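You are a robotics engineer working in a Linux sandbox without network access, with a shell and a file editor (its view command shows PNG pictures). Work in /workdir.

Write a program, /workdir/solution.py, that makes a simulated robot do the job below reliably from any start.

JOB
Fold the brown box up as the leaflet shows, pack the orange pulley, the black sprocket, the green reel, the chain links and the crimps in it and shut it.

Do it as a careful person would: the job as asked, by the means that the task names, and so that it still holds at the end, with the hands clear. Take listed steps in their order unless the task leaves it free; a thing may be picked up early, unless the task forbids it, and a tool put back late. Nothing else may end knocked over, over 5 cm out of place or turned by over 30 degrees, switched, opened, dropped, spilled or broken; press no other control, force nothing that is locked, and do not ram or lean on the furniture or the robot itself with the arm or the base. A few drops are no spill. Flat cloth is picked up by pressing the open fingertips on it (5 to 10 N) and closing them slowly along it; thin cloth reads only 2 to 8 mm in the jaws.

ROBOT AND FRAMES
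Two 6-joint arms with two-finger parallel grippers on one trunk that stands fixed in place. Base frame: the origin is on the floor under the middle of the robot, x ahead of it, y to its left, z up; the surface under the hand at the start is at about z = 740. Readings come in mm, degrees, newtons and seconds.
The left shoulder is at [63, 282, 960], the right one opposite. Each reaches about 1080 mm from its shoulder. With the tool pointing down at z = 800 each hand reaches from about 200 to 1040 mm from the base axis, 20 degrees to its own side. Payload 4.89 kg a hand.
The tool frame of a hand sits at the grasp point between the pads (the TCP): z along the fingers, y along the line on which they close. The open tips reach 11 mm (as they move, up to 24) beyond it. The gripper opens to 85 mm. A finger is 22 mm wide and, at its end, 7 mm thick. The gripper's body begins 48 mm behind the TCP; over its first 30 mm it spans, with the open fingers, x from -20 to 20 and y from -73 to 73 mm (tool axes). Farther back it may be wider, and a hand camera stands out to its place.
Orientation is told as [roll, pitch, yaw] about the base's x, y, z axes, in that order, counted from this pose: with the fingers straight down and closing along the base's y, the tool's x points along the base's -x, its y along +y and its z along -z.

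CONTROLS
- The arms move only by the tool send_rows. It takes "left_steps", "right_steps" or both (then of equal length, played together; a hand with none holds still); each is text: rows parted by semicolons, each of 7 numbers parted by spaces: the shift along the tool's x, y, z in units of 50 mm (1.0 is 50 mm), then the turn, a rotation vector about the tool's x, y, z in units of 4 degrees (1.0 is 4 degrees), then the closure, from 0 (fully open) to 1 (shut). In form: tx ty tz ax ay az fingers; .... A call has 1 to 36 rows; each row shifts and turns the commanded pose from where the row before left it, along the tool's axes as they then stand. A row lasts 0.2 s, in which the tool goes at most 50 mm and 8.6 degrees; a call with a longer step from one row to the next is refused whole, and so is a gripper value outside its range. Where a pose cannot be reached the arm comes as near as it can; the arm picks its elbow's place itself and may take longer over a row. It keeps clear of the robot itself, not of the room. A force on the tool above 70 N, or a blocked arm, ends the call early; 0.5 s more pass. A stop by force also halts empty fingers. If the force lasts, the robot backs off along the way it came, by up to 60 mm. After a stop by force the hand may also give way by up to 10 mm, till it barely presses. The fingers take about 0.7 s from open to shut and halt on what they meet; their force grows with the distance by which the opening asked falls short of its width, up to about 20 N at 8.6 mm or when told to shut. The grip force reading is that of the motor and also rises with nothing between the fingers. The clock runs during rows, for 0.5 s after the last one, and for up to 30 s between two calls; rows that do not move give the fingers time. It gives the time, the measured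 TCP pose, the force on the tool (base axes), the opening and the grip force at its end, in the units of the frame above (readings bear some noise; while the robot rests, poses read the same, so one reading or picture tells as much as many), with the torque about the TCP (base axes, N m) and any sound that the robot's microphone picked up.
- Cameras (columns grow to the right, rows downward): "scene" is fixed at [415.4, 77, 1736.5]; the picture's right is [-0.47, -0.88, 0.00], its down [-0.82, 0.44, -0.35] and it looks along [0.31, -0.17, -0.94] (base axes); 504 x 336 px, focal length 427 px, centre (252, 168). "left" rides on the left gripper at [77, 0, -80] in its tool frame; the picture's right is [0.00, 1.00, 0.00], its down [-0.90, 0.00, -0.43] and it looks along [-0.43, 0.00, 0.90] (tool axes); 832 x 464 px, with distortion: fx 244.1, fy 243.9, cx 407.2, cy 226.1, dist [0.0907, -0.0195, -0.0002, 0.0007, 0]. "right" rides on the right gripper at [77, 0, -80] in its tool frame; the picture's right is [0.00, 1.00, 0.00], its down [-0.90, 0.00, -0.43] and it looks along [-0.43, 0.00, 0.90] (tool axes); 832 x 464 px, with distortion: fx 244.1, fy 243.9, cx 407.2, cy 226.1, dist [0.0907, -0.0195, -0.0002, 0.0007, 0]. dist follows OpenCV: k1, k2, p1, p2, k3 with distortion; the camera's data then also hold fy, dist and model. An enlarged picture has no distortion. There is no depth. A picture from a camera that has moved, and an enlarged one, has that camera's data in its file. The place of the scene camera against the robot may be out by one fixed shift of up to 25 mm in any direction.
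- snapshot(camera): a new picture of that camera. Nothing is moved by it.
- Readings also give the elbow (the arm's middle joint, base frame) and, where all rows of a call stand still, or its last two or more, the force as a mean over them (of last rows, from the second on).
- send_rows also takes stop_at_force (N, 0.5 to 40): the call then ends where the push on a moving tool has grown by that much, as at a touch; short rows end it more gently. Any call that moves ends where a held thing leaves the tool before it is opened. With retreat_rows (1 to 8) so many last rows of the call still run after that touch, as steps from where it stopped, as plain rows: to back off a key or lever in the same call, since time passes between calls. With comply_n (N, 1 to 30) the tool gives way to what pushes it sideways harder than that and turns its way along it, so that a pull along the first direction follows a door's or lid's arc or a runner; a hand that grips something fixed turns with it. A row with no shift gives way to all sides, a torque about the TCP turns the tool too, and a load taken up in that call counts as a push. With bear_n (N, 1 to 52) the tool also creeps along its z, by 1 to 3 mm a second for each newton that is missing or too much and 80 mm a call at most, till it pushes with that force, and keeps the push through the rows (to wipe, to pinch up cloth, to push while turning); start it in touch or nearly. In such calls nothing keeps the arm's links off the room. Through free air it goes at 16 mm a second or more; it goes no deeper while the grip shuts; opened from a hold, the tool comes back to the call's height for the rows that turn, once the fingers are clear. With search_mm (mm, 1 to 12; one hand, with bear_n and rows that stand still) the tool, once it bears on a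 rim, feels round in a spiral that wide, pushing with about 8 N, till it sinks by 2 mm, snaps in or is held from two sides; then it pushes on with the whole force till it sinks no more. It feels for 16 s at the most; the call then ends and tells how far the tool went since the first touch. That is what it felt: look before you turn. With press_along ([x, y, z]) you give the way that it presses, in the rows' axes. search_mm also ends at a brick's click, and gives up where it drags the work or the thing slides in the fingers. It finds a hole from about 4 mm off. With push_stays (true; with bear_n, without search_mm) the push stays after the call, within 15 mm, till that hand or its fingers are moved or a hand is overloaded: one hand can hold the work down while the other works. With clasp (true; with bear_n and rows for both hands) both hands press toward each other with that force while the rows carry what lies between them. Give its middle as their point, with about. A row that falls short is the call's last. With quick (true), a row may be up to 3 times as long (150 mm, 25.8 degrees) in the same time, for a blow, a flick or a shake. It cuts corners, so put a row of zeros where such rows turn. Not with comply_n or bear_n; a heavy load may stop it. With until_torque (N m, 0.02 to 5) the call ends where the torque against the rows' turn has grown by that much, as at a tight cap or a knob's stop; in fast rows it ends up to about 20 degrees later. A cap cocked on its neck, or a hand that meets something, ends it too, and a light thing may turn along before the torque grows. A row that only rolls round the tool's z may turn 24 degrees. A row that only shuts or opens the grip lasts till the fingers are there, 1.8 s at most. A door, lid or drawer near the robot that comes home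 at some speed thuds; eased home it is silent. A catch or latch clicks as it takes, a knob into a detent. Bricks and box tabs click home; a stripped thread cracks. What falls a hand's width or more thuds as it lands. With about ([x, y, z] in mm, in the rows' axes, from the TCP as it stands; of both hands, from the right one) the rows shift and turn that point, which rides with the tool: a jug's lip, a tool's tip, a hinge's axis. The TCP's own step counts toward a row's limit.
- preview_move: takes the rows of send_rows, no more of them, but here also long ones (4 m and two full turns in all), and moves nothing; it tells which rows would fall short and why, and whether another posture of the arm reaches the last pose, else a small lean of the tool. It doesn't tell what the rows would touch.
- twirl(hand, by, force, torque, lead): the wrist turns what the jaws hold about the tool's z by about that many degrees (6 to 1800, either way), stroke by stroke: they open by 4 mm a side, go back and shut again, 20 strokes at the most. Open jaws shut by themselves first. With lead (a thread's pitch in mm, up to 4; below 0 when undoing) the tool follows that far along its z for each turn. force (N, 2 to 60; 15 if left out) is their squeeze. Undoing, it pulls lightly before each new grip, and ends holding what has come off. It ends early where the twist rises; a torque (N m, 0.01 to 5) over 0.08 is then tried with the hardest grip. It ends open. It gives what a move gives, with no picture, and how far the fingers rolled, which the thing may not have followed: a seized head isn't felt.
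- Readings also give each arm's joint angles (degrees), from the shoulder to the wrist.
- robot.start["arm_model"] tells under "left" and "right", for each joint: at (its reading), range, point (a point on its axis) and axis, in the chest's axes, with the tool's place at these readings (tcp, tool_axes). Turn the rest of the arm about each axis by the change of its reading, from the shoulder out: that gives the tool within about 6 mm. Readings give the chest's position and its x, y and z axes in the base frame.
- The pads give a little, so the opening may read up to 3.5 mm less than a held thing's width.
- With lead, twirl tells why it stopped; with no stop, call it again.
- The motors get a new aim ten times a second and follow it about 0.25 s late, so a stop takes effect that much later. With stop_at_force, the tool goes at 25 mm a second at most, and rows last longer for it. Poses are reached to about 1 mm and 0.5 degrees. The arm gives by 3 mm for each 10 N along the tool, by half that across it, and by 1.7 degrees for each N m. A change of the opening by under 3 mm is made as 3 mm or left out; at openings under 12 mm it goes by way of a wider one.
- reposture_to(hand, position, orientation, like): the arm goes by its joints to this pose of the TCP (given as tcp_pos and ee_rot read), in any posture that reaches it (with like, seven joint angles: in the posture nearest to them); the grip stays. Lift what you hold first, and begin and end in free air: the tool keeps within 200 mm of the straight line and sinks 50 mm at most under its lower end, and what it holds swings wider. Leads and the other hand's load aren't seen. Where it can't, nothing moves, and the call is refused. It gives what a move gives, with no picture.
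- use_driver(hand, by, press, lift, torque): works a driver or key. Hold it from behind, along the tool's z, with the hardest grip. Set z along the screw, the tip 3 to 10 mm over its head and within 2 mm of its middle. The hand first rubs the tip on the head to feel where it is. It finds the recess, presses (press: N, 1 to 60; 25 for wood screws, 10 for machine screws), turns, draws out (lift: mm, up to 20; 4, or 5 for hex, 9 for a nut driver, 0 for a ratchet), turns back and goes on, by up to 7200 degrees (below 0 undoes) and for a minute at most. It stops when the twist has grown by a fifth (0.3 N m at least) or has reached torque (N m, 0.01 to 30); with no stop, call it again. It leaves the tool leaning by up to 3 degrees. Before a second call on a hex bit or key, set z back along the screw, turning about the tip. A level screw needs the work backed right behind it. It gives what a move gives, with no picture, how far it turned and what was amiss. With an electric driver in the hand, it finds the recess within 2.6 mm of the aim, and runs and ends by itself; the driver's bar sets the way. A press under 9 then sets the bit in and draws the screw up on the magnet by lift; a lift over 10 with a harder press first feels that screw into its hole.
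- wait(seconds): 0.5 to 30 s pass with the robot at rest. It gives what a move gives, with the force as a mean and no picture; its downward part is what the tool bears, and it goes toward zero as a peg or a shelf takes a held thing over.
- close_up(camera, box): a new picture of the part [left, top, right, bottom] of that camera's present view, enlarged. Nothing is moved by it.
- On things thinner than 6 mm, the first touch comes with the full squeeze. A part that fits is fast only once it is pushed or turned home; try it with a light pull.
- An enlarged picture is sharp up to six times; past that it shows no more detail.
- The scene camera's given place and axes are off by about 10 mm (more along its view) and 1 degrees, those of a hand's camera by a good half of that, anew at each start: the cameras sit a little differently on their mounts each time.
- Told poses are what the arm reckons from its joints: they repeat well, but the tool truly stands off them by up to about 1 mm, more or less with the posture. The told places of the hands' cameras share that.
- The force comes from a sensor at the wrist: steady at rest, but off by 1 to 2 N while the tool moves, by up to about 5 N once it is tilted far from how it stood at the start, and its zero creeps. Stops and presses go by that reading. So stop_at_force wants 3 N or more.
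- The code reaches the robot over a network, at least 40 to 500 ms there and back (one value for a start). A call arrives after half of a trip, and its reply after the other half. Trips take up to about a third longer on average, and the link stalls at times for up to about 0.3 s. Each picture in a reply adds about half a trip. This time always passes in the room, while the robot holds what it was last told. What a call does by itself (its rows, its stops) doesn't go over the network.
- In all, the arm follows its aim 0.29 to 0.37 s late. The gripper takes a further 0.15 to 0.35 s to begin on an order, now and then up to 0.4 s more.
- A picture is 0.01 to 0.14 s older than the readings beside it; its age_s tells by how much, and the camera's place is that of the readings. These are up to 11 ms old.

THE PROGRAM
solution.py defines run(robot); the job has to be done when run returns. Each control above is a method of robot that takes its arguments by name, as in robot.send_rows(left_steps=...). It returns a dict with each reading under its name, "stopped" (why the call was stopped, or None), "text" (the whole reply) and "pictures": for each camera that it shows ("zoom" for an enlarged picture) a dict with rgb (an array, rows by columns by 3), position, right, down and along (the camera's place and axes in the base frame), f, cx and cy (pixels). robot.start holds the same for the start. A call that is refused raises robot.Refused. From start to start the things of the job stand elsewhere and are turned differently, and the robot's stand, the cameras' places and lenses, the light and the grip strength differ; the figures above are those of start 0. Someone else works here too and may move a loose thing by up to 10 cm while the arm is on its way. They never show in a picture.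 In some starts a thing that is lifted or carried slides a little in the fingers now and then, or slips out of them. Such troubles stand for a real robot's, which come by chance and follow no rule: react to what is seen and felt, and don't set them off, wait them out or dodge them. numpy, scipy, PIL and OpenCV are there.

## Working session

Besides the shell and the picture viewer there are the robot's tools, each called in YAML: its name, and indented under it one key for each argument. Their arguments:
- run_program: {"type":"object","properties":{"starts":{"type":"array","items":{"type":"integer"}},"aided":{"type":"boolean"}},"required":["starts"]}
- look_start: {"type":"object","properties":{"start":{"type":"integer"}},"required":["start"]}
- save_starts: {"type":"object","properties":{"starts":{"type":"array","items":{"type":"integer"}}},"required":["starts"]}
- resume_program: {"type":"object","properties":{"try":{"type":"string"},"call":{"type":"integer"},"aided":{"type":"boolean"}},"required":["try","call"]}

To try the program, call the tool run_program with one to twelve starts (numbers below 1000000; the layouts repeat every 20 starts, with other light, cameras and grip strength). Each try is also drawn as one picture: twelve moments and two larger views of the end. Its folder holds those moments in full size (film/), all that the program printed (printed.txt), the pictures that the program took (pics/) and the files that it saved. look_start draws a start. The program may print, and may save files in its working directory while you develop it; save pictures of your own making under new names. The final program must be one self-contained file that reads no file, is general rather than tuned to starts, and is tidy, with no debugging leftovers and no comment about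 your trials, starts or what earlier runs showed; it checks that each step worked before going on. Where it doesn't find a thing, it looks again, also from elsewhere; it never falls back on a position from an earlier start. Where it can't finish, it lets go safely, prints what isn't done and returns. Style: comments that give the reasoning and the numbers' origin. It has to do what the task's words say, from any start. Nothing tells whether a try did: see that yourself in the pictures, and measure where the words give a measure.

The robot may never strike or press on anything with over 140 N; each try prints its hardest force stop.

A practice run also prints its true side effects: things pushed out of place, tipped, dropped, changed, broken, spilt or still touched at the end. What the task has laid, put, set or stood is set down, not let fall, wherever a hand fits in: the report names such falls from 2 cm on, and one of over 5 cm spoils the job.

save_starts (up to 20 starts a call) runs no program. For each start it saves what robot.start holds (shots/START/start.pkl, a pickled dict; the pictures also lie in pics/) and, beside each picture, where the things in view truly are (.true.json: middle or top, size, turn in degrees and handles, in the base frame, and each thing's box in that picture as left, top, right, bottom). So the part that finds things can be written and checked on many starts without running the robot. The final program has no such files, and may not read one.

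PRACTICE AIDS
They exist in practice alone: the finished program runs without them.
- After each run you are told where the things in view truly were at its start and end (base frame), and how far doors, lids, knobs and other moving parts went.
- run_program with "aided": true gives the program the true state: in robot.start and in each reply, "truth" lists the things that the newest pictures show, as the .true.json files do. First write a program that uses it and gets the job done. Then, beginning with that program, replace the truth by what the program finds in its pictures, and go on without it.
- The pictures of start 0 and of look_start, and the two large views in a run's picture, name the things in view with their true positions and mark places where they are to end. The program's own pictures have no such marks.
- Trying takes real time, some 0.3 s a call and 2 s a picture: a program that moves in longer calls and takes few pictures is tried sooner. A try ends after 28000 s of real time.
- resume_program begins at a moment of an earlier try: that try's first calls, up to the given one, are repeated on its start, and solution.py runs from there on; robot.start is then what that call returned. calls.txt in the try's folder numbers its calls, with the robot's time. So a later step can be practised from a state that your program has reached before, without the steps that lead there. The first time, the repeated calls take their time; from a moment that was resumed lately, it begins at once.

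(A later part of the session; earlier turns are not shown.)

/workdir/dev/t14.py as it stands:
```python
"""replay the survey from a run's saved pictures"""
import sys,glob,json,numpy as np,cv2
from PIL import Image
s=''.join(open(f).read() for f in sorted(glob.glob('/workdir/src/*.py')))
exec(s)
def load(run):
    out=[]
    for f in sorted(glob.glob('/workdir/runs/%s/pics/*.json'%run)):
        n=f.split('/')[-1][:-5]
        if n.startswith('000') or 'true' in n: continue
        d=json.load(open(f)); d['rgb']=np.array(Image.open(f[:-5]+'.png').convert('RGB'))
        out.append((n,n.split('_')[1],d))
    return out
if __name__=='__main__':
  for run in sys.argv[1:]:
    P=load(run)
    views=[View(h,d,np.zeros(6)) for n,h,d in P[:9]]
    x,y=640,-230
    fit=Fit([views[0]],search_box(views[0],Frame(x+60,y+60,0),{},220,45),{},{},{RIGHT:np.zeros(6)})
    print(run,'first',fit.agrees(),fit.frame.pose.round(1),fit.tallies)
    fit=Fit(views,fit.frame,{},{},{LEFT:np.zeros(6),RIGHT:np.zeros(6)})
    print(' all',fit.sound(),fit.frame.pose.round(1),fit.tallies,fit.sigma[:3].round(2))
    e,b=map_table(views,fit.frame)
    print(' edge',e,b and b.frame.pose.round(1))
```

```bash
cd /workdir; sed -n 315,545p src/e_job.py
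```

```text
                raise Stuck('the %s does not fold' % ear)

    def fold_back_ears(self):
        """Leaflet 3. These are pinched tight, so that they stay in and the back wall can stand."""
        self.fold_ears(RIGHT, -1, tool(90), 7, BACK_VIEW)

    def fold_front_ears(self):
        """Leaflet 3, with the hands' parts swapped. These must stay square to end up in the roll."""
        hands = self.hands
        hands.let_up(LEFT, 12)
        hands.go(LEFT, Pose((0, 90, 100)), Pose((0, 170, 130), tool(0, 20, 90)), FRONT_VIEW)
        hands.go(RIGHT, Pose((0, -130, 150), tool()), Pose((0, -90, 120), tool(0, 37, 270), 0))
        self.hold_down(RIGHT, -30, tool(0, 37, 270), FRONT_VIEW)
        self.fold_ears(LEFT, 1, tool(-90, 20, 90), 16, FRONT_VIEW)

    def stand_sides(self):
        """Folding the ears leaves the sides leaning out, which lifts the ears' ends into the inner wall's way.

        Pushed upright once more, a side stays 8 degrees steeper.
        """
        touch = SIDE_U + CARD / 2 + KNUCKLE
        for s in SIDES.values():
            path = [(24, 90), (24, 35), (-2, 35), (-2, 35), (12, 35), (12, 90)]
            self.hands.go(LEFT, *[Pose((s * (touch + u), 45, z), tool(-90, 20, 90), 0) for u, z in path], step=12)

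    def raise_front_wall(self):
        """Lifts the front wall off the table, by the edge of the inner wall."""
        hands = self.hands
        self.stand_sides()
        hands.go(LEFT, Pose((0, 200, 100), tool(), 0))
        inner = Edge((0, RIDGE_V + 3), 90, INNER_END - RIDGE_V - 3, 0)
        both = Edge((0, WALL_V), 90, INNER_END - WALL_V, 0)
        # A push on the edge bends the outermost crease first. That leaves the edge 14 mm up.
        ground = self.lift_edge(LEFT, inner, 9)
        length = both.length - 7
        hands.move(LEFT, both.at(length, ground), step=3)
        hands.move(LEFT, *[both.at((length - a / 12) * cosd(a + 5), ground + (length - a / 5) * sind(a))
                           for a in np.arange(1.5, 60.1, 1.5)], step=5)
        hands.move(LEFT, both.at(15, 70), both.at(0, 67), step=6)

    def roll_inner_wall(self):
        """Stands the front wall up and folds the inner wall down against it; False if that jams on the ears."""
        hands = self.hands
        # One finger keeps the inner wall sloping, clear of the ears, which it would drag along.
        # The other opens past the front wall, dips and pushes that upright.
        v = hands.pose(LEFT).tip[1]
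        hands.move(LEFT, *[straddle((v, 67), (v + width, 67)) for width in range(8, 57, 8)], step=6)
        hands.move(LEFT, straddle((87, 64), (131, 30)), step=5, swing=4)
        hands.move(LEFT, straddle((80, 66), (108, 35)), straddle((68, 70), (95, 40)), straddle((55, 70), (83, 42)),
                   step=4, swing=4)
        # Sinking folds the inner wall down. The jaws shut only once they are past its edge:
        # pressed from above, its tabs would jam on the base.
        for inner, outer in (((53, 55), (83.5, 41)), ((51, 40), (85, 36)), ((50, 28), (85, 28)), ((50, 17), (85, 17)),
                             ((50, 7), (85, 7)), ((62, 7), (84.5, 7)), ((68, 8), (83.5, 8)), ((74, 9), (83, 9))):
            hands.move(LEFT, straddle(inner, outer), step=4, swing=4)
            if hands.force(LEFT)[2] > 35 or hands.opening(LEFT) > hands.width[LEFT] + 15:
                return False
        hands.move(LEFT, *[Pose(width=0)] * 5)
        return 6 < hands.opening(LEFT) < 14     # the roll is 9 mm thick

    def seat_tabs(self):
        """Presses on the ridge while the left hand pinches the roll; True once both tabs have clicked."""
        hands, v = self.hands, WALL_V - 3.2
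        # The left hand leans aside and keeps its hold, to make room for the right one.
        hands.move(LEFT, Pose((0, v, 12), width=17), Pose((-30, v, 14), tool(0, 25, 180)), Pose((-30, v, 13), width=12),
                   step=5, swing=3)
        hands.let_up(RIGHT, 12)
        hands.go(RIGHT, Pose((10, -60, 90)), Pose((90, -40, 110), tool(90, 10, 0)), Pose((55, v - 1, 90)),
                 Pose((55, v - 1, 64)))
        hands.move(RIGHT, Pose((55, v - 1, 45)), step=2, stop_at_force=4)
        # The tabs bear on the base and drop in as the pinch sweeps them over their slots.
        for force in (20, 30, 40, 48):
            if hands.clicks < 2:
                hands.bear(RIGHT, force)
            for width in (0, 14):
                if hands.clicks < 2:
                    hands.move(LEFT, *[Pose(width=width)] * 5)
        hands.move(LEFT, *[Pose(width=30)] * 3)
        hands.let_up(RIGHT, 40)
        hands.go(RIGHT, Pose((55, -60, 140)), Pose((0, -130, 150), tool()))
        return hands.clicks >= 2

    def fold_front_wall(self):
        """Leaflet 4 and 5: the wall goes up, over the ears and down, till its two tabs click into the base.

        A try that fails has softened the creases for the next.
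        """
        hands = self.hands
        for _ in range(3):
            hands.clicks = 0
            self.raise_front_wall()
            rolled = self.roll_inner_wall()
            if rolled and self.seat_tabs():
                break
            hands.aim[LEFT] = hands.tcp(LEFT)
            hands.move(LEFT, *[Pose(width=60)] * 3)
            hands.go(LEFT, Pose((0, 85, 110), tool()), step=15)
            # Let go, the walls stand about so.
            for name, angle, doubt in (('front wall', 50, 8), ('ridge', 40, 20), ('inner wall', 50, 25)):
                self.expect(name, angle, doubt)
            if rolled:
                hands.go(RIGHT, Pose((0, -90, 120), tool(0, 37, 270), 0))
                self.hold_down(RIGHT, -30, tool(0, 37, 270), FRONT_VIEW)
        else:
            raise Stuck('the front wall does not roll and click home')
        for name, angle in (('front wall', 89.5), ('ridge', 82), ('inner wall', 97)):
            self.expect(name, angle)
        for name in SIDES:
            self.expect(name + ' side', 89)
            self.expect(name + ' front ear', 90)
        hands.go(LEFT, Pose((-30, WALL_V - 3.2, 110)), step=15)
        self.park(LEFT)

    def fold_lid_flaps(self):
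        """Leaflet 6. The box first slides toward the board, so that the left hand reaches the lid."""
        self.pin_at((self.table_edge + 100, self.board.near_y - 150), -205, -200, 42, LID_VIEW)
        # Only friction keeps the lid shut. The near wing is folded less, to press on its side;
        # the far one has to stay upright, to pass inside its side by itself.
        for (name, s), angle in zip(SIDES.items(), (120, 157)):
            self.fold_up(name + ' wing', Edge((s * WING_U, -235), 90 - 90 * s, WING_HEIGHT, 90), angle, LID_VIEW)
        self.fold_up('flap', Edge((0, FLAP_V), 270, FLAP_HEIGHT, 0), 150, LID_VIEW)

    @staticmethod
    def behind_lid(wall, lid, gap=0.0, width=0.0, dip=0.0):
        """The right hand with a finger on the lid's outside, with the creases at these angles.

        It touches 32 mm from the lid's end; until the lid is as steep as the fingers, the end
        rides on their side instead. The second finger is `dip` mm lower, beside the near wing.
        """
        def direction(angle):
            return np.array([0, -cosd(angle), sind(angle)])

        axes = tool(90, 30, 270)
        end = (np.array([-31, -WALL_V, CARD / 2]) + (-LID_V - WALL_V) * direction(wall)
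               + (LID_V - FLAP_V) * direction(wall + lid))
        slope = max(60, wall + lid)
        out = direction(slope - 90)
        finger = end - 32 * direction(slope) + out * (CARD / 2 + gap + FINGER_WIDTH / 2 * abs(axes[:, 0] @ out))
        if dip:
            axes = axes @ turn([1, 0, 0], np.degrees(np.arcsin(dip / width)))
        return Pose(finger + axes[:, 1] * width / 2, axes, width)

    def raise_back_wall(self):
        """Leaflet 7: the left hand holds the base, the right one stands the back wall and lid up."""
        hands = self.hands
        hands.let_up(LEFT, 30)
        hands.go(LEFT, Pose((0, -150, 130)), Pose((0, 30, 130), tool(-90, 30, 90)))
        self.hold_down(LEFT, 5, tool(-90, 30, 90), LID_VIEW)
        hinge = np.array([0, -WALL_V, CARD / 2])

        def on_wing(angle, width, back=0.0):
            swung = turn([-1, 0, 0], angle)
            axes = swung @ tool(90, 30, 270)
            return Pose(hinge + swung @ ([WING_U, -215, 15] - hinge) - axes[:, 2] * back, axes, width)

        # No finger gets under the lid as it lies. Swung up to 60 degrees by a wing, it stays at 23.
        hands.go(RIGHT, on_wing(0, 30, 80), on_wing(0, 30), step=20)
        hands.move(RIGHT, *[on_wing(0, 0)] * 3)
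        hands.move(RIGHT, *[on_wing(a, 0) for a in range(3, 61, 3)], step=10)
        hands.wait(3)
        hands.move(RIGHT, *[on_wing(a, 0) for a in range(57, 26, -3)], step=20)
        hands.go(RIGHT, *[on_wing(27, 30)] * 2, on_wing(27, 30, 70), step=20)
        self.expect('back wall', 23, 10)
        self.look(RIGHT, Pose((0, -300, 230), tool(90), 0))
        start = self.behind_lid(self.angles['back wall'], 0, 20)
        hands.go(RIGHT, Pose(start.tip + [0, -25, 100], start.axes), Pose(start.tip + [0, -15, 0]), start, step=25)
        hands.move(RIGHT, *[self.behind_lid(*a) for a in ((25, 0), (35, 5), (50, 10), (65, 15), (75, 20), (85, 24))],
                   step=8)
        hands.wait(4)
        hands.go(RIGHT, *[self.behind_lid(*a) for a in ((65, 15), (50, 5), (35, 0), (35, 0, 25))], step=15)
        self.expect('back wall', 43, 10)
        self.expect('lid', 4, 6)
        hands.let_up(LEFT, 70)
        self.look(LEFT, FRONT_VIEW)

    # ------------------------------------------------------------ packing

    def in_box(self, point):
        return bool((abs(self.hands.frame.from_base(point)[:2]) < (SIDE_U, WALL_V)).all())

    def in_work_area(self, point):
        """Where a part may get to: 100 mm round the board, and round the box up to the leaflet's foot.

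        Beyond that, the leaflet's pictures and the duster's folds could be taken for one.
        """
        depth = point[0] - self.table_edge
        return depth > 0 and (self.board.carries(point, 100) or depth < 330 and point[1] < self.board.near_y)

    def see_parts(self, view, inside=False):
        """Notes the parts that a view shows inside or else outside the box; gives their names."""
        def ground(point):
            if self.in_box(point) == inside and self.in_work_area(point):
                return TABLE_Z + (CARD if inside else Board.HEIGHT * self.board.carries(point))
            return None

        pose = self.hands.pose(view.hand)
        corners = [pose.tip + pose.axes @ (FINGER_WIDTH / 2, s * pose.width / 2, 0) for s in (-1, 1)]
        field = open_field(view, self.hands.frame.to_base(corners))
        seen = {name: find_part(view, field, part, ground, self.handicaps[name]) for name, part in PARTS.items()}
        seen = {name: found for name, found in seen.items() if found}
        self.sightings.update(seen)
        return set(seen)

    def check_box(self, expected):
        """Gives the names of the parts in the box; looks from more sides if an expected one does not show.

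        The camera stands over a wall each time, so that no wall hides anything.
        """
        seen = set()
        for tip, spin in (((15, 0, 150), 0), ((0, -22, 150), -75), ((35, 25, 115), 10)):
            fit = self.look(LEFT, Pose(tip, leaning(spin)))
            seen |= self.see_parts(fit.outlines[0].view, inside=True)
            if expected <= seen:
                break
        return seen

    def seek(self, name, spin):
        """Looks for a part over the board, and all round the board and the box; True if it shows.

        Whatever the spin, these views show nearly every place twice.
        """
        hands = self.hands
        board = hands.frame.from_base(self.board.frame.origin)
        for tip in (board + (-30, 0, 200), (-20, 140, 200), (100, 130, 200), board + (-130, 90, 200),
                    board + (40, 110, 200), (160, 0, 220)):
            hands.go(LEFT, Pose(tip, leaning(spin), 60))
            if name in self.see_parts(self.view(LEFT)):
                return True
        return False

    def surroundings(self, name):
```

```bash
cd /workdir; cat src/c_x_parts.py src/d_hands.py src/g_run.py
```

```text
# ---------------------------------------------------------------- the parts
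# Sizes are in mm, measured with the hand cameras.

ANY_WAY, BY_SIDES = range(0, 180, 15), (0, 90)


def ring(radius, *heights):
    return [(*radius * heading(a)[:2], z) for z in heights for a in range(0, 360, 15)]


def block(length, width, height):
    corners = np.array(rectangle(-length / 2, length / 2, -width / 2, width / 2))
    return [(*point, z) for z in (0, height) for a, b in zip(corners, np.roll(corners, -1, axis=0))
            for point in np.linspace(a, b, 8, endpoint=False)]


class Shape:
    """One way for a part to lie: points on its rims, and the azimuths along which jaws can hold it.

    The finger tips hold it at height `grip`. Of the points, those in `sure` always show its colour.
    An outline counts as this shape if it fits to within `tolerance`.
    """

    def __init__(self, points, ways, grip=5.0, sure=None, tolerance=2.2):
        self.points, self.sure = np.array(points), np.array(sure or points)
        self.ways, self.grip, self.tolerance = ways, grip, tolerance

    def width(self, way):
        return np.ptp(self.points[self.points[:, 2] > self.grip] @ heading(way))

    def tumbled(self, angle):
        """The same rolled about its x axis, as it may land after a slip."""
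        points = self.points @ turn([1, 0, 0], angle).T
        points -= [0, (points[:, 1].min() + points[:, 1].max()) / 2, points[:, 2].min()]
        if angle == 180:
            return Shape(points, self.ways, self.grip)
        return Shape(points, [90 if angle == 90 else 0], 10.0, tolerance=1.5)


# Stands for a part that fits none of its shapes, as when it leans on something.
LUMP = Shape(ring(27, 0, 30), BY_SIDES + (45, 135), sure=ring(14, 12), tolerance=0.5)


class Part:
    """A thing to pack, and its slot (u, v) in the box. `rolls` are its other ways to lie.

    `colour` tells for each pixel of a view how much it is like the part. Colours come out
    stronger or weaker with camera and light, so the outline is tried at several `levels`;
    a fair share of what lies within must reach `core`.
    """

    def __init__(self, shape, slot, colour, levels, core, rolls=(90,)):
        self.shapes = [shape, *map(shape.tumbled, rolls), LUMP]
        self.slot, self.colour, self.levels, self.core = slot, colour, levels, core

    def handicaps(self):
        """What at first speaks against each of its shapes, as mm of misfit."""
        return [0.0, *(0.2 if shape.ways is ANY_WAY else 0.7 for shape in self.shapes[1:-1]), np.inf]


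# As a View's red and warm, the parts read: pulley 0.7 and 1.1, sprocket 0.17 and 0.05,
# reel -0.3 and -0.15, chain links 0.9 and 0.85, crimps -0.3 and -0.9. Glare makes them paler.
# In shade the sprocket takes on the card's hue, but stays half as light.
PARTS = {
    'orange pulley': Part(Shape(ring(22, 0, 16), ANY_WAY), (48, -24),
                          lambda view: view.red * (abs(view.warm - view.red - 0.5) < 0.32),
                          (0.3, 0.38, 0.45, 0.52, 0.59, 0.66), 0.55),
    'black sprocket': Part(Shape(ring(21.5, 0, 3) + ring(11.7, 17), ANY_WAY, grip=8.0), (-49, -22),
                           lambda view: ((0.5 - view.warm + np.maximum(0, 60 - view.light) / 125)
                                         * (view.red > 0.08) * (view.light < 150) * view.filled),
                           (0.2, 0.3, 0.38), 0.33, rolls=(123, 180)),
    'green reel': Part(Shape(ring(22, 0, 18), ANY_WAY, sure=ring(22, 18)), (-1, -37),
                       lambda view: (0.2 - view.red) * (view.warm > view.red - 0.1),
                       (0.12, 0.22, 0.3, 0.38), 0.32),
    'chain links': Part(Shape(block(50, 34, 18), BY_SIDES), (28, 31),
                        lambda view: view.red * (view.warm < 1.25 * view.red), (0.4, 0.55, 0.7), 0.65),
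    'crimps': Part(Shape(block(46, 30, 18), BY_SIDES), (-30, 31),
                   lambda view: -view.warm * (view.warm < view.red - 0.2), (0.2, 0.35, 0.5), 0.45),
}


class Sighting:
    """A part where it lies: its shape, the middle of its foot (base frame) and its yaw."""

    def __init__(self, shape, foot, yaw):
        self.shape, self.foot, self.yaw = shape, np.array(foot, float), yaw

    def placed(self, points=None):
        return (self.shape.points if points is None else points) @ turn(UP, self.yaw).T + self.foot


def fit_part(view, hull, shape, foot, yaw):
    """Lays a shape into a blob's convex hull; gives what is left amiss (mm) and the sighting.

    They are compared by how far each reaches in 24 directions of the picture. Blur takes
    about two pixels off a blob all round, which is fitted too.
    """
    directions = np.array([heading(a)[:2] for a in range(0, 360, 15)]).T
    seen = (hull @ directions).max(axis=0)
    scale = (foot - view.position) @ view.axes[2] / view.focal[0]

    def sighting(values):
        return Sighting(shape, (*values[:2], foot[2]), values[2] * (shape.ways is not ANY_WAY))

    def residuals(values):
        least, most = ((view.project(sighting(values).placed(points)) @ directions).max(axis=0)
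                       for points in (shape.sure, shape.points))
        whole = seen + values[3]
        return np.append((np.clip(whole, least, most) - whole) * scale, values[3] - 2)

    result = least_squares(residuals, [*foot[:2], yaw, 2], loss='soft_l1', x_scale=[1, 1, 3, 1], max_nfev=15)
    return np.sqrt(np.mean(result.fun ** 2)), sighting(result.x)


def open_field(view, corners):
    """A mask of the picture, clear of its edges and of the hand whose finger tips have these inner corners."""
    (left, row), (right, _) = view.project(corners).astype(int)
    field = np.zeros(view.red.shape, bool)
    field[2:row - 4, 2:-2] = field[2:row + 40, left + 3:right - 3] = True
    return field & (cv2.erode(view.filled.astype(np.uint8), np.ones((5, 5))) > 0)


def find_part(view, field, part, ground, handicaps):
    """The best sighting of a part that shows whole within a field of the view, or None.

    `ground` tells the height under a point, or None where the part is not sought;
    `handicaps` tell what speaks against each of its shapes.
    """
    colour, fits = part.colour(view), []
    for level in part.levels:
        mask = cv2.medianBlur((colour > level).astype(np.uint8), 3)
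        for contour in cv2.findContours(mask, cv2.RETR_EXTERNAL, cv2.CHAIN_APPROX_NONE)[0]:
            hull = cv2.convexHull(contour)
            solid = cv2.contourArea(contour) >= max(100, 0.6 * cv2.contourArea(hull))
            if not solid or not view.lookup(field, contour).all():
                continue
            hull = hull[:, 0].astype(float)
            rim = view.on_plane(hull, TABLE_Z + 15)
            foot = (rim.min(axis=0) + rim.max(axis=0)) / 2
            inside = cv2.drawContours(np.zeros_like(mask), [contour], 0, 1, cv2.FILLED) > 0
            if (not 25 < np.ptp(rim, axis=0).max() < 110 or np.percentile(colour[inside], 85) < part.core
                    or not ground(foot)):
                continue
            foot[2] = ground(foot)
            for shape, handicap in zip(part.shapes, handicaps):
                for yaw in (0,) if shape.ways is ANY_WAY or shape is LUMP else range(0, 360, 60):
                    error, sighting = fit_part(view, hull, shape, foot, yaw)
                    if error < shape.tolerance and np.isfinite(handicap):
                        fits.append((error + handicap, sighting))
    return min(fits, key=lambda fit: fit[0], default=(None, None))[1]


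# ---------------------------------------------------------------- room for the hand

def room_for_hand(tips, axes, width, obstacles):
    """For each place of the finger tips, how near the hand comes to any of these points.

    The hand's half sizes, along and across the closing line, are tabled by height over the tips:
    fingers, knuckles, linkage and body. The camera is a ball beside it.
    """
    x, y, z = np.moveaxis((obstacles - tips[:, None]) @ axes, -1, 0)
    finger = width / 2
    along = finger + np.interp(-z, (5, 6, 38, 46, 100), (FINGER_THICKNESS, KNUCKLE, KNUCKLE, 31, 73 - finger))
    across = np.interp(-z, (36, 40, 95, 110), (FINGER_WIDTH / 2, 20, 20, 54))
    hand = np.linalg.norm(np.maximum([abs(x) - across, abs(y) - along, z], 0), axis=0)
    camera = np.linalg.norm([x - 81, y, z + 92 + tip_reach(width)], axis=0) - 34
    return np.minimum(hand, camera).min(axis=1)


def margin(points):
    """How far an outline keeps within the part of the base that the lid's wings and flap leave free."""
    u, v = points[..., 0], points[..., 1]
    return np.minimum(75.5 - abs(u), 63 - abs(v + 1.5)).min(axis=-1)


def gap(outlines, other):
    """The clear distance between convex outlines and another one; below zero where they overlap."""
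    directions = np.array([heading(a) for a in range(0, 360, 15)]).T
    return ((other @ directions).min(axis=0) - (outlines @ directions).max(axis=-2)).max(axis=-1)


def cramp(room):
    """What tight room is worth in mm of detour: 5 mm cover the errors of camera and arm."""
    return np.where(room > 0.5, 12 * np.maximum(0, 5 - room), np.inf)


def leaning(spin, lean=15):
    """Tool axes that close level, with the hand leant toward its camera for more reach."""
    return tool(spin, lean, spin + 180)


def angle_between(pose, other):
    return np.degrees(Rotation.from_matrix(pose.axes.T @ other.axes).magnitude())


SPARE_OPENING = 14.0            # over a part's width, on the way down round it
CARRY_Z = RIDGE_Z + 22          # of the finger tips: what they hold then passes 10 mm over the walls


def aloft(pose):
    return Pose([*pose.tip[:2], CARRY_Z], pose.axes, pose.width)


# ---------------------------------------------------------------- moving the hands

class Pose:
    """Where the middle of the finger tips is to be, the tool's axes and the opening.

    What is left out stays as it was.
    """

    def __init__(self, tip=None, axes=None, width=None):
        self.tip = None if tip is None else np.array(tip, float)
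        self.axes, self.width = axes, width

    def after(self, other):
        return Pose(*(old if new is None else new for new, old in zip(vars(self).values(), vars(other).values())))


class Hands:
    """Both arms. Poses and forces are given in `frame`, which follows the box."""

    def __init__(self, robot):
        self.robot = robot
        self.reading = robot.start
        self.frame = TABLE
        self.aim = {hand: self.tcp(hand) for hand in (LEFT, RIGHT)}
        self.width = {hand: min(85.0, self.opening(hand)) for hand in (LEFT, RIGHT)}
        self.zero = {hand: np.zeros(3) for hand in (LEFT, RIGHT)}
        self.clicks = 0

    def call(self, control, **arguments):
        self.reading = getattr(self.robot, control)(**arguments)
        for heard in re.findall(r'heard:(.*)', self.reading['text']):
            self.clicks += heard.count('click')
        return self.reading

    def wait(self, seconds):
        self.call('wait', seconds=seconds)

    def tcp(self, hand):
        angles = self.reading[hand + '_ee_rot']
        return (np.array(self.reading[hand + '_tcp_pos'], float),
                Rotation.from_euler('xyz', angles, degrees=True).as_matrix() @ FINGERS_DOWN)

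    def opening(self, hand):
        return float(self.reading[hand + '_width'])

    def as_pose(self, tcp, width):
        position, axes = tcp
        return Pose(self.frame.from_base(position + axes[:, 2] * tip_reach(width)), self.frame.axes.T @ axes, width)

    def pose(self, hand):
        return self.as_pose(self.tcp(hand), self.opening(hand))

    def aimed(self, hand):
        return self.as_pose(self.aim[hand], self.width[hand])

    def force(self, hand):
        """The push on the tool, counted from where it last stood free."""
        return (np.array(self.reading[hand + '_wrist_force'], float) - self.zero[hand]) @ self.frame.axes

    def as_row(self, pose):
        axes = self.frame.axes @ pose.axes
        return self.frame.to_base(pose.tip) - axes[:, 2] * tip_reach(pose.width), axes, pose.width

    def steps(self, hand, path, step, swing):
        """The path cut into rows: places and axes of the TCP, with their openings."""
        rows, here = [], self.aimed(hand)
        for goal in path:
            goal = goal.after(here)
            twist = Rotation.from_matrix(here.axes.T @ goal.axes).as_rotvec()
            count = max(1.0, np.linalg.norm(goal.tip - here.tip) / step, np.degrees(np.linalg.norm(twist)) / swing)
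            count = int(np.ceil(count - 1e-6))
            for part in np.arange(1, count + 1) / count:
                rows.append(self.as_row(Pose(here.tip + (goal.tip - here.tip) * part,
                                             here.axes @ Rotation.from_rotvec(twist * part).as_matrix(),
                                             here.width + (goal.width - here.width) * part)))
            here = goal
        return rows

    def as_text(self, hand, rows):
        """The rows as send_rows takes them. The hand's aim moves on to the last."""
        text = []
        for position, axes, width in rows:
            last_position, last_axes = self.aim[hand]
            twist = np.degrees(Rotation.from_matrix(last_axes.T @ axes).as_rotvec())
            numbers = [*(position - last_position) @ last_axes / 50, *twist / 4, np.clip(1 - width / 85, 0, 1)]
            text.append(' '.join('%.5f' % number for number in numbers))
            self.aim[hand], self.width[hand] = (position, axes), width
        return ';'.join(text)

    def reaches(self, hand, *path):
        aim, width = self.aim[hand], self.width[hand]
        text = self.as_text(hand, [self.as_row(pose) for pose in path])
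        self.aim[hand], self.width[hand] = aim, width
        return 'fall short' not in self.robot.preview_move(**{hand + '_steps': text})['text']

    def move(self, hand, *path, step=35.0, swing=8.0, carrying=False, **options):
        """Moves through the poses, at most `step` mm and `swing` degrees a row.

        Gives True if the move ended at a touch that was asked for, or at the loss of what is carried.
        """
        rows = self.steps(hand, path, step, swing)
        while rows:
            stopped = self.call('send_rows', **{hand + '_steps': self.as_text(hand, rows[:36])}, **options)['stopped']
            if not stopped:
                rows = rows[36:]
                continue
            row = re.search(r'row (\d+)', stopped)
            done = min(int(row.group(1)) if row else 36, len(rows))
            self.aim[hand], self.width[hand] = self.tcp(hand), rows[done - 1][2]
            if 'left the tool' in stopped and not carrying:
                # Card that slides between the fingers is taken for a thing let slip.
                rows = rows[max(1, min(done, len(rows)) - 1):]
            elif 'left the tool' in stopped or 'stop_at_force' in options:
                return True
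            else:
                raise Stuck('the %s hand was stopped (%s)' % (hand, stopped))
        return False

    def go(self, hand, *path, **options):
        """Moves through free air and comes to rest; takes the aim and the force's zero from there."""
        stopped = self.move(hand, *path, Pose(), Pose(), **options)
        self.aim[hand] = self.tcp(hand)
        self.zero[hand] = np.array(self.reading[hand + '_wrist_force'], float)
        return stopped

    def shift(self, hand, offset, width=None, **options):
        self.go(hand, Pose(self.aimed(hand).tip + offset, width=width), **options)

    def downward(self, hand):
        """Straight down, in the tool's axes."""
        return (self.aim[hand][1].T @ -UP).tolist()

    def bear(self, hand, force):
        """Presses straight down from just above a surface, and keeps pressing while the other hand works."""
        for _ in range(3):
            self.move(hand, *[Pose()] * 14, bear_n=force, push_stays=True, press_along=self.downward(hand))
            self.aim[hand] = self.tcp(hand)
            if self.force(hand)[2] > 0.7 * force:
                return
        raise Stuck('the %s hand found nothing to press on' % hand)

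    def let_up(self, hand, height=15.0):
        """Ends a press. The arm gives by up to 27 mm under it, which has to be taken back first."""
        self.aim[hand] = self.tcp(hand)
        self.shift(hand, UP * (height + 25), step=10)

    def holding(self, hand):
        """True if something keeps the jaws from shutting as far as they were asked to."""
        return self.opening(hand) > self.width[hand] + 3

    def release(self, hand):
        self.width[hand] = self.opening(hand)
        self.move(hand, *[Pose(width=min(85, self.width[hand] + 10))] * 5)


def run(robot):
    job = Job(robot)
    steps = job.steps()
    try:
        while steps:
            steps[0]()
            steps.pop(0)
    except (Stuck, robot.Refused) as trouble:
        print('Stopped: %s. Not done: %s.' % (trouble, ', '.join(s.__name__.replace('_', ' ') for s in steps)))
    else:
        print('The box is folded, packed and shut.')
    finally:
        job.withdraw()
```

```bash
cd /workdir; ls runs | tail -30; cat dev/pk.sh; cat dev/slip2.py; cat dev/t25.py; cat dev/build.py
```

```text
079_start206
079_start5
080_start210
080_start211
080_start212
080_start213
080_start214
080_start215
080_start216
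080_start217
080_start218
080_start219
081_start17
082_start17
083_start300
083_start301
083_start302
083_start303
083_start304
083_start305
083_start306
083_start307
084_start302
084_start303
084_start306
084_start308
084_start309
084_start310
084_start311
084_start312
#!/bin/bash
# packing events of runs, in brief
for r in "$@"; do echo "## $r"; grep -E "carry|SLIP|PULL|->|Stopped|packed|Error|>  *[0-9]|UNSOUND|LUMP|TIPPED|FLIPPED|Trace" runs/$r/printed.txt | cut -c1-170; done

# dev: lets each part go once, near a wall
_carry=Job.carry
_rng=None
def carry(self,name,grip,way,lean):
    global _rng
    if _rng is None: _rng=np.random.default_rng(int(abs(self.hands.frame.pose[0]*1000))%100000)
    done=vars(self).setdefault('slipped',[])
    print('   carry',name,'lean',lean,'way',way,'from',grip.tip.round())
    if name in done: 
        r=_carry(self,name,grip,way,lean); print('   ->',r); return r
    done.append(name); hands=self.hands
    if hands.move(LEFT,Pose(aloft(grip).tip),step=12,carrying=True): return False
    slot=self.choose_slot(name,way,lean)[1]; here=hands.aimed(LEFT)
    v=_rng.uniform(30,165); k=(here.tip[1]-v)/(here.tip[1]-slot.tip[1])
    at=here.tip+(aloft(slot).tip-here.tip)*k; print('   SLIP',name,np.round(at))
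    axes=here.axes@Rotation.from_rotvec(Rotation.from_matrix(here.axes.T@slot.axes).as_rotvec()*k).as_matrix()
    if hands.move(LEFT,Pose(at,axes),step=20,swing=6,carrying=True): return False
    hands.release(LEFT); hands.wait(1.5)
    return False
Job.carry=carry
SLIP_OUT=0.7
_pull=Job.pull_clear
def pull_clear(self,name):
    print('   PULL',name,self.robot.n); _pull(self,name)
Job.pull_clear=pull_clear
"""replay start 217's packing views offline"""
import sys; sys.path.insert(0,'/workdir/dev')
from t14 import *
np.set_printoptions(precision=1,suppress=True,linewidth=200)
P=load('080_start217')
views=[View(h,d,np.zeros(6)) for n,h,d in P[:9]]
fit=Fit([views[0]],search_box(views[0],Frame(700,-170,0),{},220,45),{},{},{RIGHT:np.zeros(6)})
fit=Fit(views,fit.frame,{},{},{LEFT:np.zeros(6),RIGHT:np.zeros(6)})
mounts=fit.mounts; edge,board=map_table(views,fit.frame)
print(mounts,edge,board.frame.pose)
import pickle; pickle.dump((mounts,edge,board.frame.pose),open('/workdir/dev/s217.pkl','wb'))
class R:
    start=dict(left_ee_rot=[0,0,0],right_ee_rot=[0,0,0],left_tcp_pos=[0,0,0],right_tcp_pos=[0,0,0],left_width=60,right_width=0)
job=Job(R()); job.mounts=mounts; job.table_edge=edge; job.board=board
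job.hands.frame=Frame(633,-102,0); job.hands.reaches=lambda *a:True
job.angles={'front wall':89.5,'ridge':82,'inner wall':97,'near side':89,'far side':89,'near front ear':90,'far front ear':90,'near back ear':110,'far back ear':110,'near wing':65,'far wing':88,'flap':85,'back wall':43,'lid':4}
job.doubts={'back wall':10,'lid':6,'near wing':10,'far wing':10,'flap':10,'near back ear':10,'far back ear':10}
for n,h,d in P:
    if int(n[:3])<383: continue
    v=View(h,d,mounts[h])
    if n[:3]=='383':
        f=Fit([v],job.hands.frame,job.angles,job.doubts); print(f.sound(),f.frame.pose,f.angles); job.hands.frame=f.frame; job.angles=f.angles
    ax=np.array([d['right'],d['down'],d['along']])
    # tool from camera
    C=np.array([[0,1,0],[-.9,0,-.43],[-.43,0,.9]]); C/=np.linalg.norm(C,axis=1)[:,None]
    T=ax.T@C; pos=np.array(d['position'])-T@[77,0,-80]
    job.hands.tcp=lambda hand:(pos,T)
    if n[:3]=='383': job.see_parts(v,True)
    s=job.see_parts(v)
    if 'crimps' in s:
        S=job.sightings['crimps']; print(n,job.hands.frame.from_base(S.foot),round(S.yaw),PARTS['crimps'].shapes.index(S.shape),end=' ')
        card,others=job.surroundings('crimps'); tip=job.hands.frame.from_base(S.foot+UP*S.shape.grip)
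        for lean in (15,30):
            for way in S.shape.ways:
                spin=wrap(S.yaw-job.hands.frame.pose[2]+way-70,180)-20
                print('l%d w%d s%.0f room %.1f slot %.0f|'%(lean,way,spin,room_for_hand(tip[None],leaning(spin,lean),S.shape.width(way)+14,np.vstack([card,*others]))[0],job.choose_slot('crimps',way,lean)[0]),end='')
        print()
    else: print(n,'-')
"""build.py [final] | [from=RUN:first[:last],...] [last=step] [extra=file]"""
import sys,glob
a=dict(x.split('=') if '=' in x else (x,1) for x in sys.argv[1:])
s=''.join(open(f).read() for f in sorted(glob.glob('/workdir/src/*.py')))
if 'final' not in a:
    res={0.0:(0,None,None,a.get('last'))}
    for f in a['from'].split(',') if 'from' in a else ():
        r,first,*last=f.split(':'); d=glob.glob('/workdir/runs/%s'%r) or glob.glob('/workdir/runs/%s*'%r); assert len(d)==1,d
        call,state=open('%s/state_%s.txt'%(d[0],first)).read().split('\n',1)
        if int(d[0].split('/')[-1][:3])<65: call=[l.split()[0] for l in open(d[0]+'/calls.txt') if 'preview' not in l and l[0].isdigit()][int(call)-1]
        print('resume',d[0].split('/')[-1],'call',call)
        t=[float(l.split()[1]) for l in open(d[0]+'/calls.txt') if l.split()[0]==call][0]
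        res[t]=(int(call),state,first,last[0] if last else a.get('last'))
    if 'extra' in a: s+='\n'+open(a['extra']).read()
    s+='\nRESUME=%r\n'%res+open('/workdir/dev/dbg.py').read()
open(a.get('out','/workdir/solution.py'),'w').write(s); compile(s,'s','exec')
```

```bash
cd /workdir; cat src/a_geometry.py src/b_blank.py; sed -n 225,297p src/c_vision.py
```

```text
"""Folds a mailer box from its flat blank, packs five parts into it and shuts it.

The box is modelled as rigid panels on hinges. Fitting that model's outline to the hand cameras'
pictures tells where the box stands and at what angle each crease has come to rest; all moves are
planned in the box's own frame. One hand pins the card to the table while the other folds, in the
leaflet's order: sides, ears, front wall (rolled over the ears till its tabs click), the lid's wings
and flap, back wall. The left hand then packs the parts, and the right one tucks the lid in.

Lengths are in mm, angles in degrees and forces in newtons.
"""
import re
from contextlib import suppress

import cv2
import numpy as np
from scipy.optimize import least_squares
from scipy.spatial.transform import Rotation

LEFT, RIGHT = 'left', 'right'
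TABLE_Z = 740.0                 # given with the task; felt for where a millimetre matters
UP = np.array([0.0, 0.0, 1.0])


class Stuck(Exception):
    """A step did not work, and trying it again did not help."""


# ---------------------------------------------------------------- geometry

def sind(angle):
    return np.sin(np.radians(angle))


def cosd(angle):
    return np.cos(np.radians(angle))


def heading(azimuth):
    return np.array([cosd(azimuth), sind(azimuth), 0.0])


def turn(axis, angle):
    """Rotation matrix: `angle` degrees about the unit vector `axis`."""
    return Rotation.from_rotvec(np.radians(angle) * np.asarray(axis, float)).as_matrix()


def wrap(angle, period=360.0):
    return (angle + period / 2) % period - period / 2


FINGERS_DOWN = np.diag([-1.0, 1.0, -1.0])       # the tool's axes at roll = pitch = yaw = 0


def tool(spin=0.0, lean=0.0, toward=0.0):
    """Tool axes: fingers down, spun about the vertical, the body then leant toward an azimuth.

    Spin 0 closes along y with the camera on the -x side; spin 90 closes along x.
    """
    return turn(heading(toward + 90), lean) @ turn(UP, spin) @ FINGERS_DOWN


def tip_reach(width):
    """How far the finger tips stand beyond the TCP: 11 mm open, 24 mm shut.

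    The fingers swing on 57.5 mm links, which stand 37 mm outward when open.
    """
    return np.sqrt(57.5 ** 2 - (37 - (85.4 - width) / 2) ** 2) - 33


FINGER_WIDTH, FINGER_THICKNESS = 22.0, 7.5
KNUCKLE = 13.0                  # from pad face to the finger's back, from 6 mm above the tip on


def corner_drop(axes, width=0.0):
    """Height of the middle of the finger tips over their lowest corner."""
    return FINGER_WIDTH / 2 * abs(axes[2, 0]) + (width / 2 + FINGER_THICKNESS) * abs(axes[2, 1])


class Frame:
    """A frame that lies on the table, at (x, y) and turned by yaw."""

    def __init__(self, x=0.0, y=0.0, yaw=0.0):
        self.pose = np.array([x, y, yaw], float)
        self.origin = np.array([x, y, TABLE_Z])
        self.axes = turn(UP, yaw)

    def to_base(self, points):
        return np.asarray(points, float) @ self.axes.T + self.origin

    def from_base(self, points):
        return (np.asarray(points, float) - self.origin) @ self.axes


TABLE = Frame()


# ---------------------------------------------------------------- the blank
# The box's frame has its origin under the middle of the base, v toward the front wall and u
# across. Sizes are in mm, measured on the flat blank with the hand cameras. The card is 3 mm
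# thick and hinges in its middle plane.

CARD = 3.0
SIDE_U, WALL_V, EAR_V = 89.0, 81.5, 78.5        # creases of the sides, end walls and ears
WING_U, LID_V, FLAP_V = 85.0, -130.3, -283.0    # creases of the wings, the lid and its flap
RIDGE_V, INNER_V, INNER_END = 130.4, 136.5, 182.4
SIDE_HEIGHT, WING_HEIGHT, FLAP_HEIGHT = 48.0, 39.3, 39.0
RIDGE_Z = 52.0                                  # top of the rolled front wall
SIDES = {'near': -1, 'far': 1}                  # sign of u


def rectangle(u0, u1, v0, v1):
    return [(u0, v0), (u1, v0), (u1, v1), (u0, v1)]


def symmetric(half):
    return half + [(-u, v) for u, v in reversed(half)]


class Panel:
    """A flat piece of the blank: its outline, and the crease that ties it to its parent."""

    def __init__(self, outline, parent=None, crease=(0, 0), outward=(0, 1)):
        self.outline = np.array(outline, float)
        self.parent = parent
        self.crease = np.array([crease[0], crease[1], CARD / 2])
        self.axis = np.array([outward[1], -outward[0], 0.0])
        # Points every 5 mm along the edges, clear of the corners, and the edges' directions.
        points, tangents = [], []
        for a, b in zip(self.outline, np.roll(self.outline, -1, axis=0)):
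            length = np.linalg.norm(b - a)
            count = int((length - 2) // 5)
            for offset in (np.arange(count) - (count - 1) / 2) * 5:
                points.append((a + b) / 2 + (b - a) * offset / length)
                tangents.append((b - a) / length)
        self.edge = np.c_[points, np.full(len(points), CARD / 2)]
        self.tangent = np.c_[tangents, np.zeros(len(points))]


def make_panels():
    """The blank's panels, each after its parent."""
    panels = {
        'base': Panel(rectangle(-SIDE_U, SIDE_U, -WALL_V, WALL_V)),
        'front wall': Panel(rectangle(-90.5, 90.5, WALL_V, RIDGE_V), 'base', (0, WALL_V)),
        'ridge': Panel(rectangle(-86, 86, RIDGE_V, INNER_V), 'front wall', (0, RIDGE_V)),
        'inner wall': Panel(symmetric([(86, INNER_V), (83, INNER_END), (66, INNER_END), (64, 185.4),
                                       (33, 185.4), (31, INNER_END)]), 'ridge', (0, INNER_V)),
        'back wall': Panel(rectangle(-SIDE_U, SIDE_U, LID_V, -WALL_V), 'base', (0, -WALL_V), (0, -1)),
        'lid': Panel(rectangle(-WING_U, WING_U, FLAP_V, LID_V), 'back wall', (0, LID_V), (0, -1)),
        'flap': Panel(symmetric([(80, FLAP_V), (68, FLAP_V - FLAP_HEIGHT)]), 'lid', (0, FLAP_V), (0, -1)),
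    }
    for name, s in SIDES.items():
        def mirrored(outline):
            return [(s * u, v) for u, v in outline]
        panels[name + ' side'] = Panel(
            mirrored(rectangle(SIDE_U, SIDE_U + SIDE_HEIGHT, -EAR_V, EAR_V)), 'base', (s * SIDE_U, 0), (s, 0))
        panels[name + ' front ear'] = Panel(
            mirrored([(91.5, EAR_V), (135, EAR_V), (135, 118), (124.5, 137.3), (91.5, 137.3)]),
            name + ' side', (0, EAR_V))
        panels[name + ' back ear'] = Panel(
            mirrored([(92.3, -134), (125, -134), (135, -115), (135, -EAR_V), (92.3, -EAR_V)]),
            name + ' side', (0, -EAR_V), (0, -1))
        panels[name + ' wing'] = Panel(
            mirrored([(WING_U, -275.5), (124.3, -260.5), (124.3, -180), (117, -165), (108, -152), (101, -144),
                      (93, -138.8), (WING_U, -137.3)]), 'lid', (s * WING_U, 0), (s, 0))
    return panels


PANELS = make_panels()


def folded(angles, frame=None):
    """For each panel, the rotation and shift from the flat blank to where it stands.

    Creases left out of `angles` are flat. The result is in the base frame if `frame` is given.
    """
    places = {'base': (frame.axes, frame.origin) if frame else (np.eye(3), np.zeros(3))}
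    for name, panel in PANELS.items():
        if panel.parent:
            rotation, shift = places[panel.parent]
            if angles.get(name):
                fold = turn(panel.axis, angles[name])
                rotation, shift = rotation @ fold, rotation @ (panel.crease - fold @ panel.crease) + shift
            places[name] = rotation, shift
    return places


def slab(name, places):
    """The corners of a panel's two faces."""
    rotation, shift = places[name]
    outline = PANELS[name].outline
    return [np.c_[outline, np.full(len(outline), z)] @ rotation.T + shift for z in (0.0, CARD)]
        values = start
        for reach in (16, 8, 4, 3):
            places = adopt(values)
            outlines = [Outline(view, places) for view in views]
            for outline in outlines:
                outline.match(places, reach)
            result = least_squares(residuals, values, args=(outlines, reach / 4), x_scale=spread, max_nfev=12)
            values = result.x
        places = adopt(values)
        self.outlines = outlines
        self.tallies = [outline.tally(places) for outline in outlines]
        self.sigma = np.sqrt(np.diag(np.linalg.inv(result.jac.T @ result.jac)))
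        self.doubts = dict(zip(doubts, self.sigma[3:]))

    def agrees(self):
        """True if every view bears the fit out."""
        return all(agree >= 30 and deny <= 0.1 * agree for agree, deny in self.tallies)

    def sound(self):
        """True if the views also fix the box's place well enough to work by."""
        return self.agrees() and max(self.sigma[:2]) < 2.0 and self.sigma[2] < 0.9


class Board:
    """The board that the parts lie on."""

    SIZE, HEIGHT = np.array([250.0, 150.0]), 10.0

    def __init__(self, frame):
        self.frame = frame
        length, width = self.SIZE / 2
        self.corners = frame.to_base([(u, v, self.HEIGHT) for u, v in rectangle(-length, length, -width, width)])
        self.rim = np.linspace(self.corners, np.roll(self.corners, -1, axis=0), 50).reshape(-1, 3)
        self.near_y = self.corners[:, 1].min()

    def carries(self, point, beyond=0.0):
        """True if a point is over the board, or at most so far beyond its rim."""
        return bool((abs(self.frame.from_base(point)[:2]) < self.SIZE / 2 + beyond).all())


def map_table(views, frame):
    """From views of the flat blank: the x of the table's front edge, and the board."""
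    cell = 2.0
    x, y = np.mgrid[300:1100:cell, -600:500:cell]

    def votes(z, evidence):
        points = np.stack([x, y, np.full_like(x, z)], -1)
        total = np.zeros(x.shape)
        for view in views:
            ahead = (points - view.position) @ view.axes[2] > 50
            total += view.lookup(evidence(view), view.project(points)) * ahead
        return total

    # The table begins where, coming from the robot, most of the floor is behind and green ahead.
    green = votes(TABLE_Z, lambda view: view.table * 2.0 - (view.light > 50))
    blank = np.zeros(x.shape, np.uint8)
    for name in PANELS:
        corners = (slab(name, folded({}, frame))[0][:, :2] - (x[0, 0], y[0, 0])) / cell
        cv2.fillPoly(blank, [np.round(corners[:, ::-1]).astype(np.int32)], 1)
    blank = cv2.dilate(blank, np.ones((7, 7))) > 0
    near = (abs(y - frame.pose[1] - 50) < 350) & (x < frame.pose[0]) & ~blank
    edge = x[np.argmin(np.cumsum((np.sign(green) * near).sum(1))), 0] + cell / 2

    # The board has the card's colour; the duster is far more yellow.
    wood = votes(TABLE_Z + Board.HEIGHT, lambda view: (view.card & (view.warm < 0.7)) * 1.0 - view.table) > 0
    wood &= ~blank & (x > edge + 20) & (y > frame.pose[1])
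    wood = cv2.morphologyEx(wood.astype(np.uint8), cv2.MORPH_OPEN, np.ones((3, 3)))
    for contour in cv2.findContours(wood, cv2.RETR_EXTERNAL, cv2.CHAIN_APPROX_SIMPLE)[0]:
        (column, row), size, angle = cv2.minAreaRect(contour)
        if np.allclose(np.sort(size) * cell, np.sort(Board.SIZE), atol=30):
            yaw = wrap(-angle + 90 * (size[0] > size[1]), 180)
            return edge, Board(Frame(x[0, 0] + row * cell, y[0, 0] + column * cell, yaw))
    return edge, None
```

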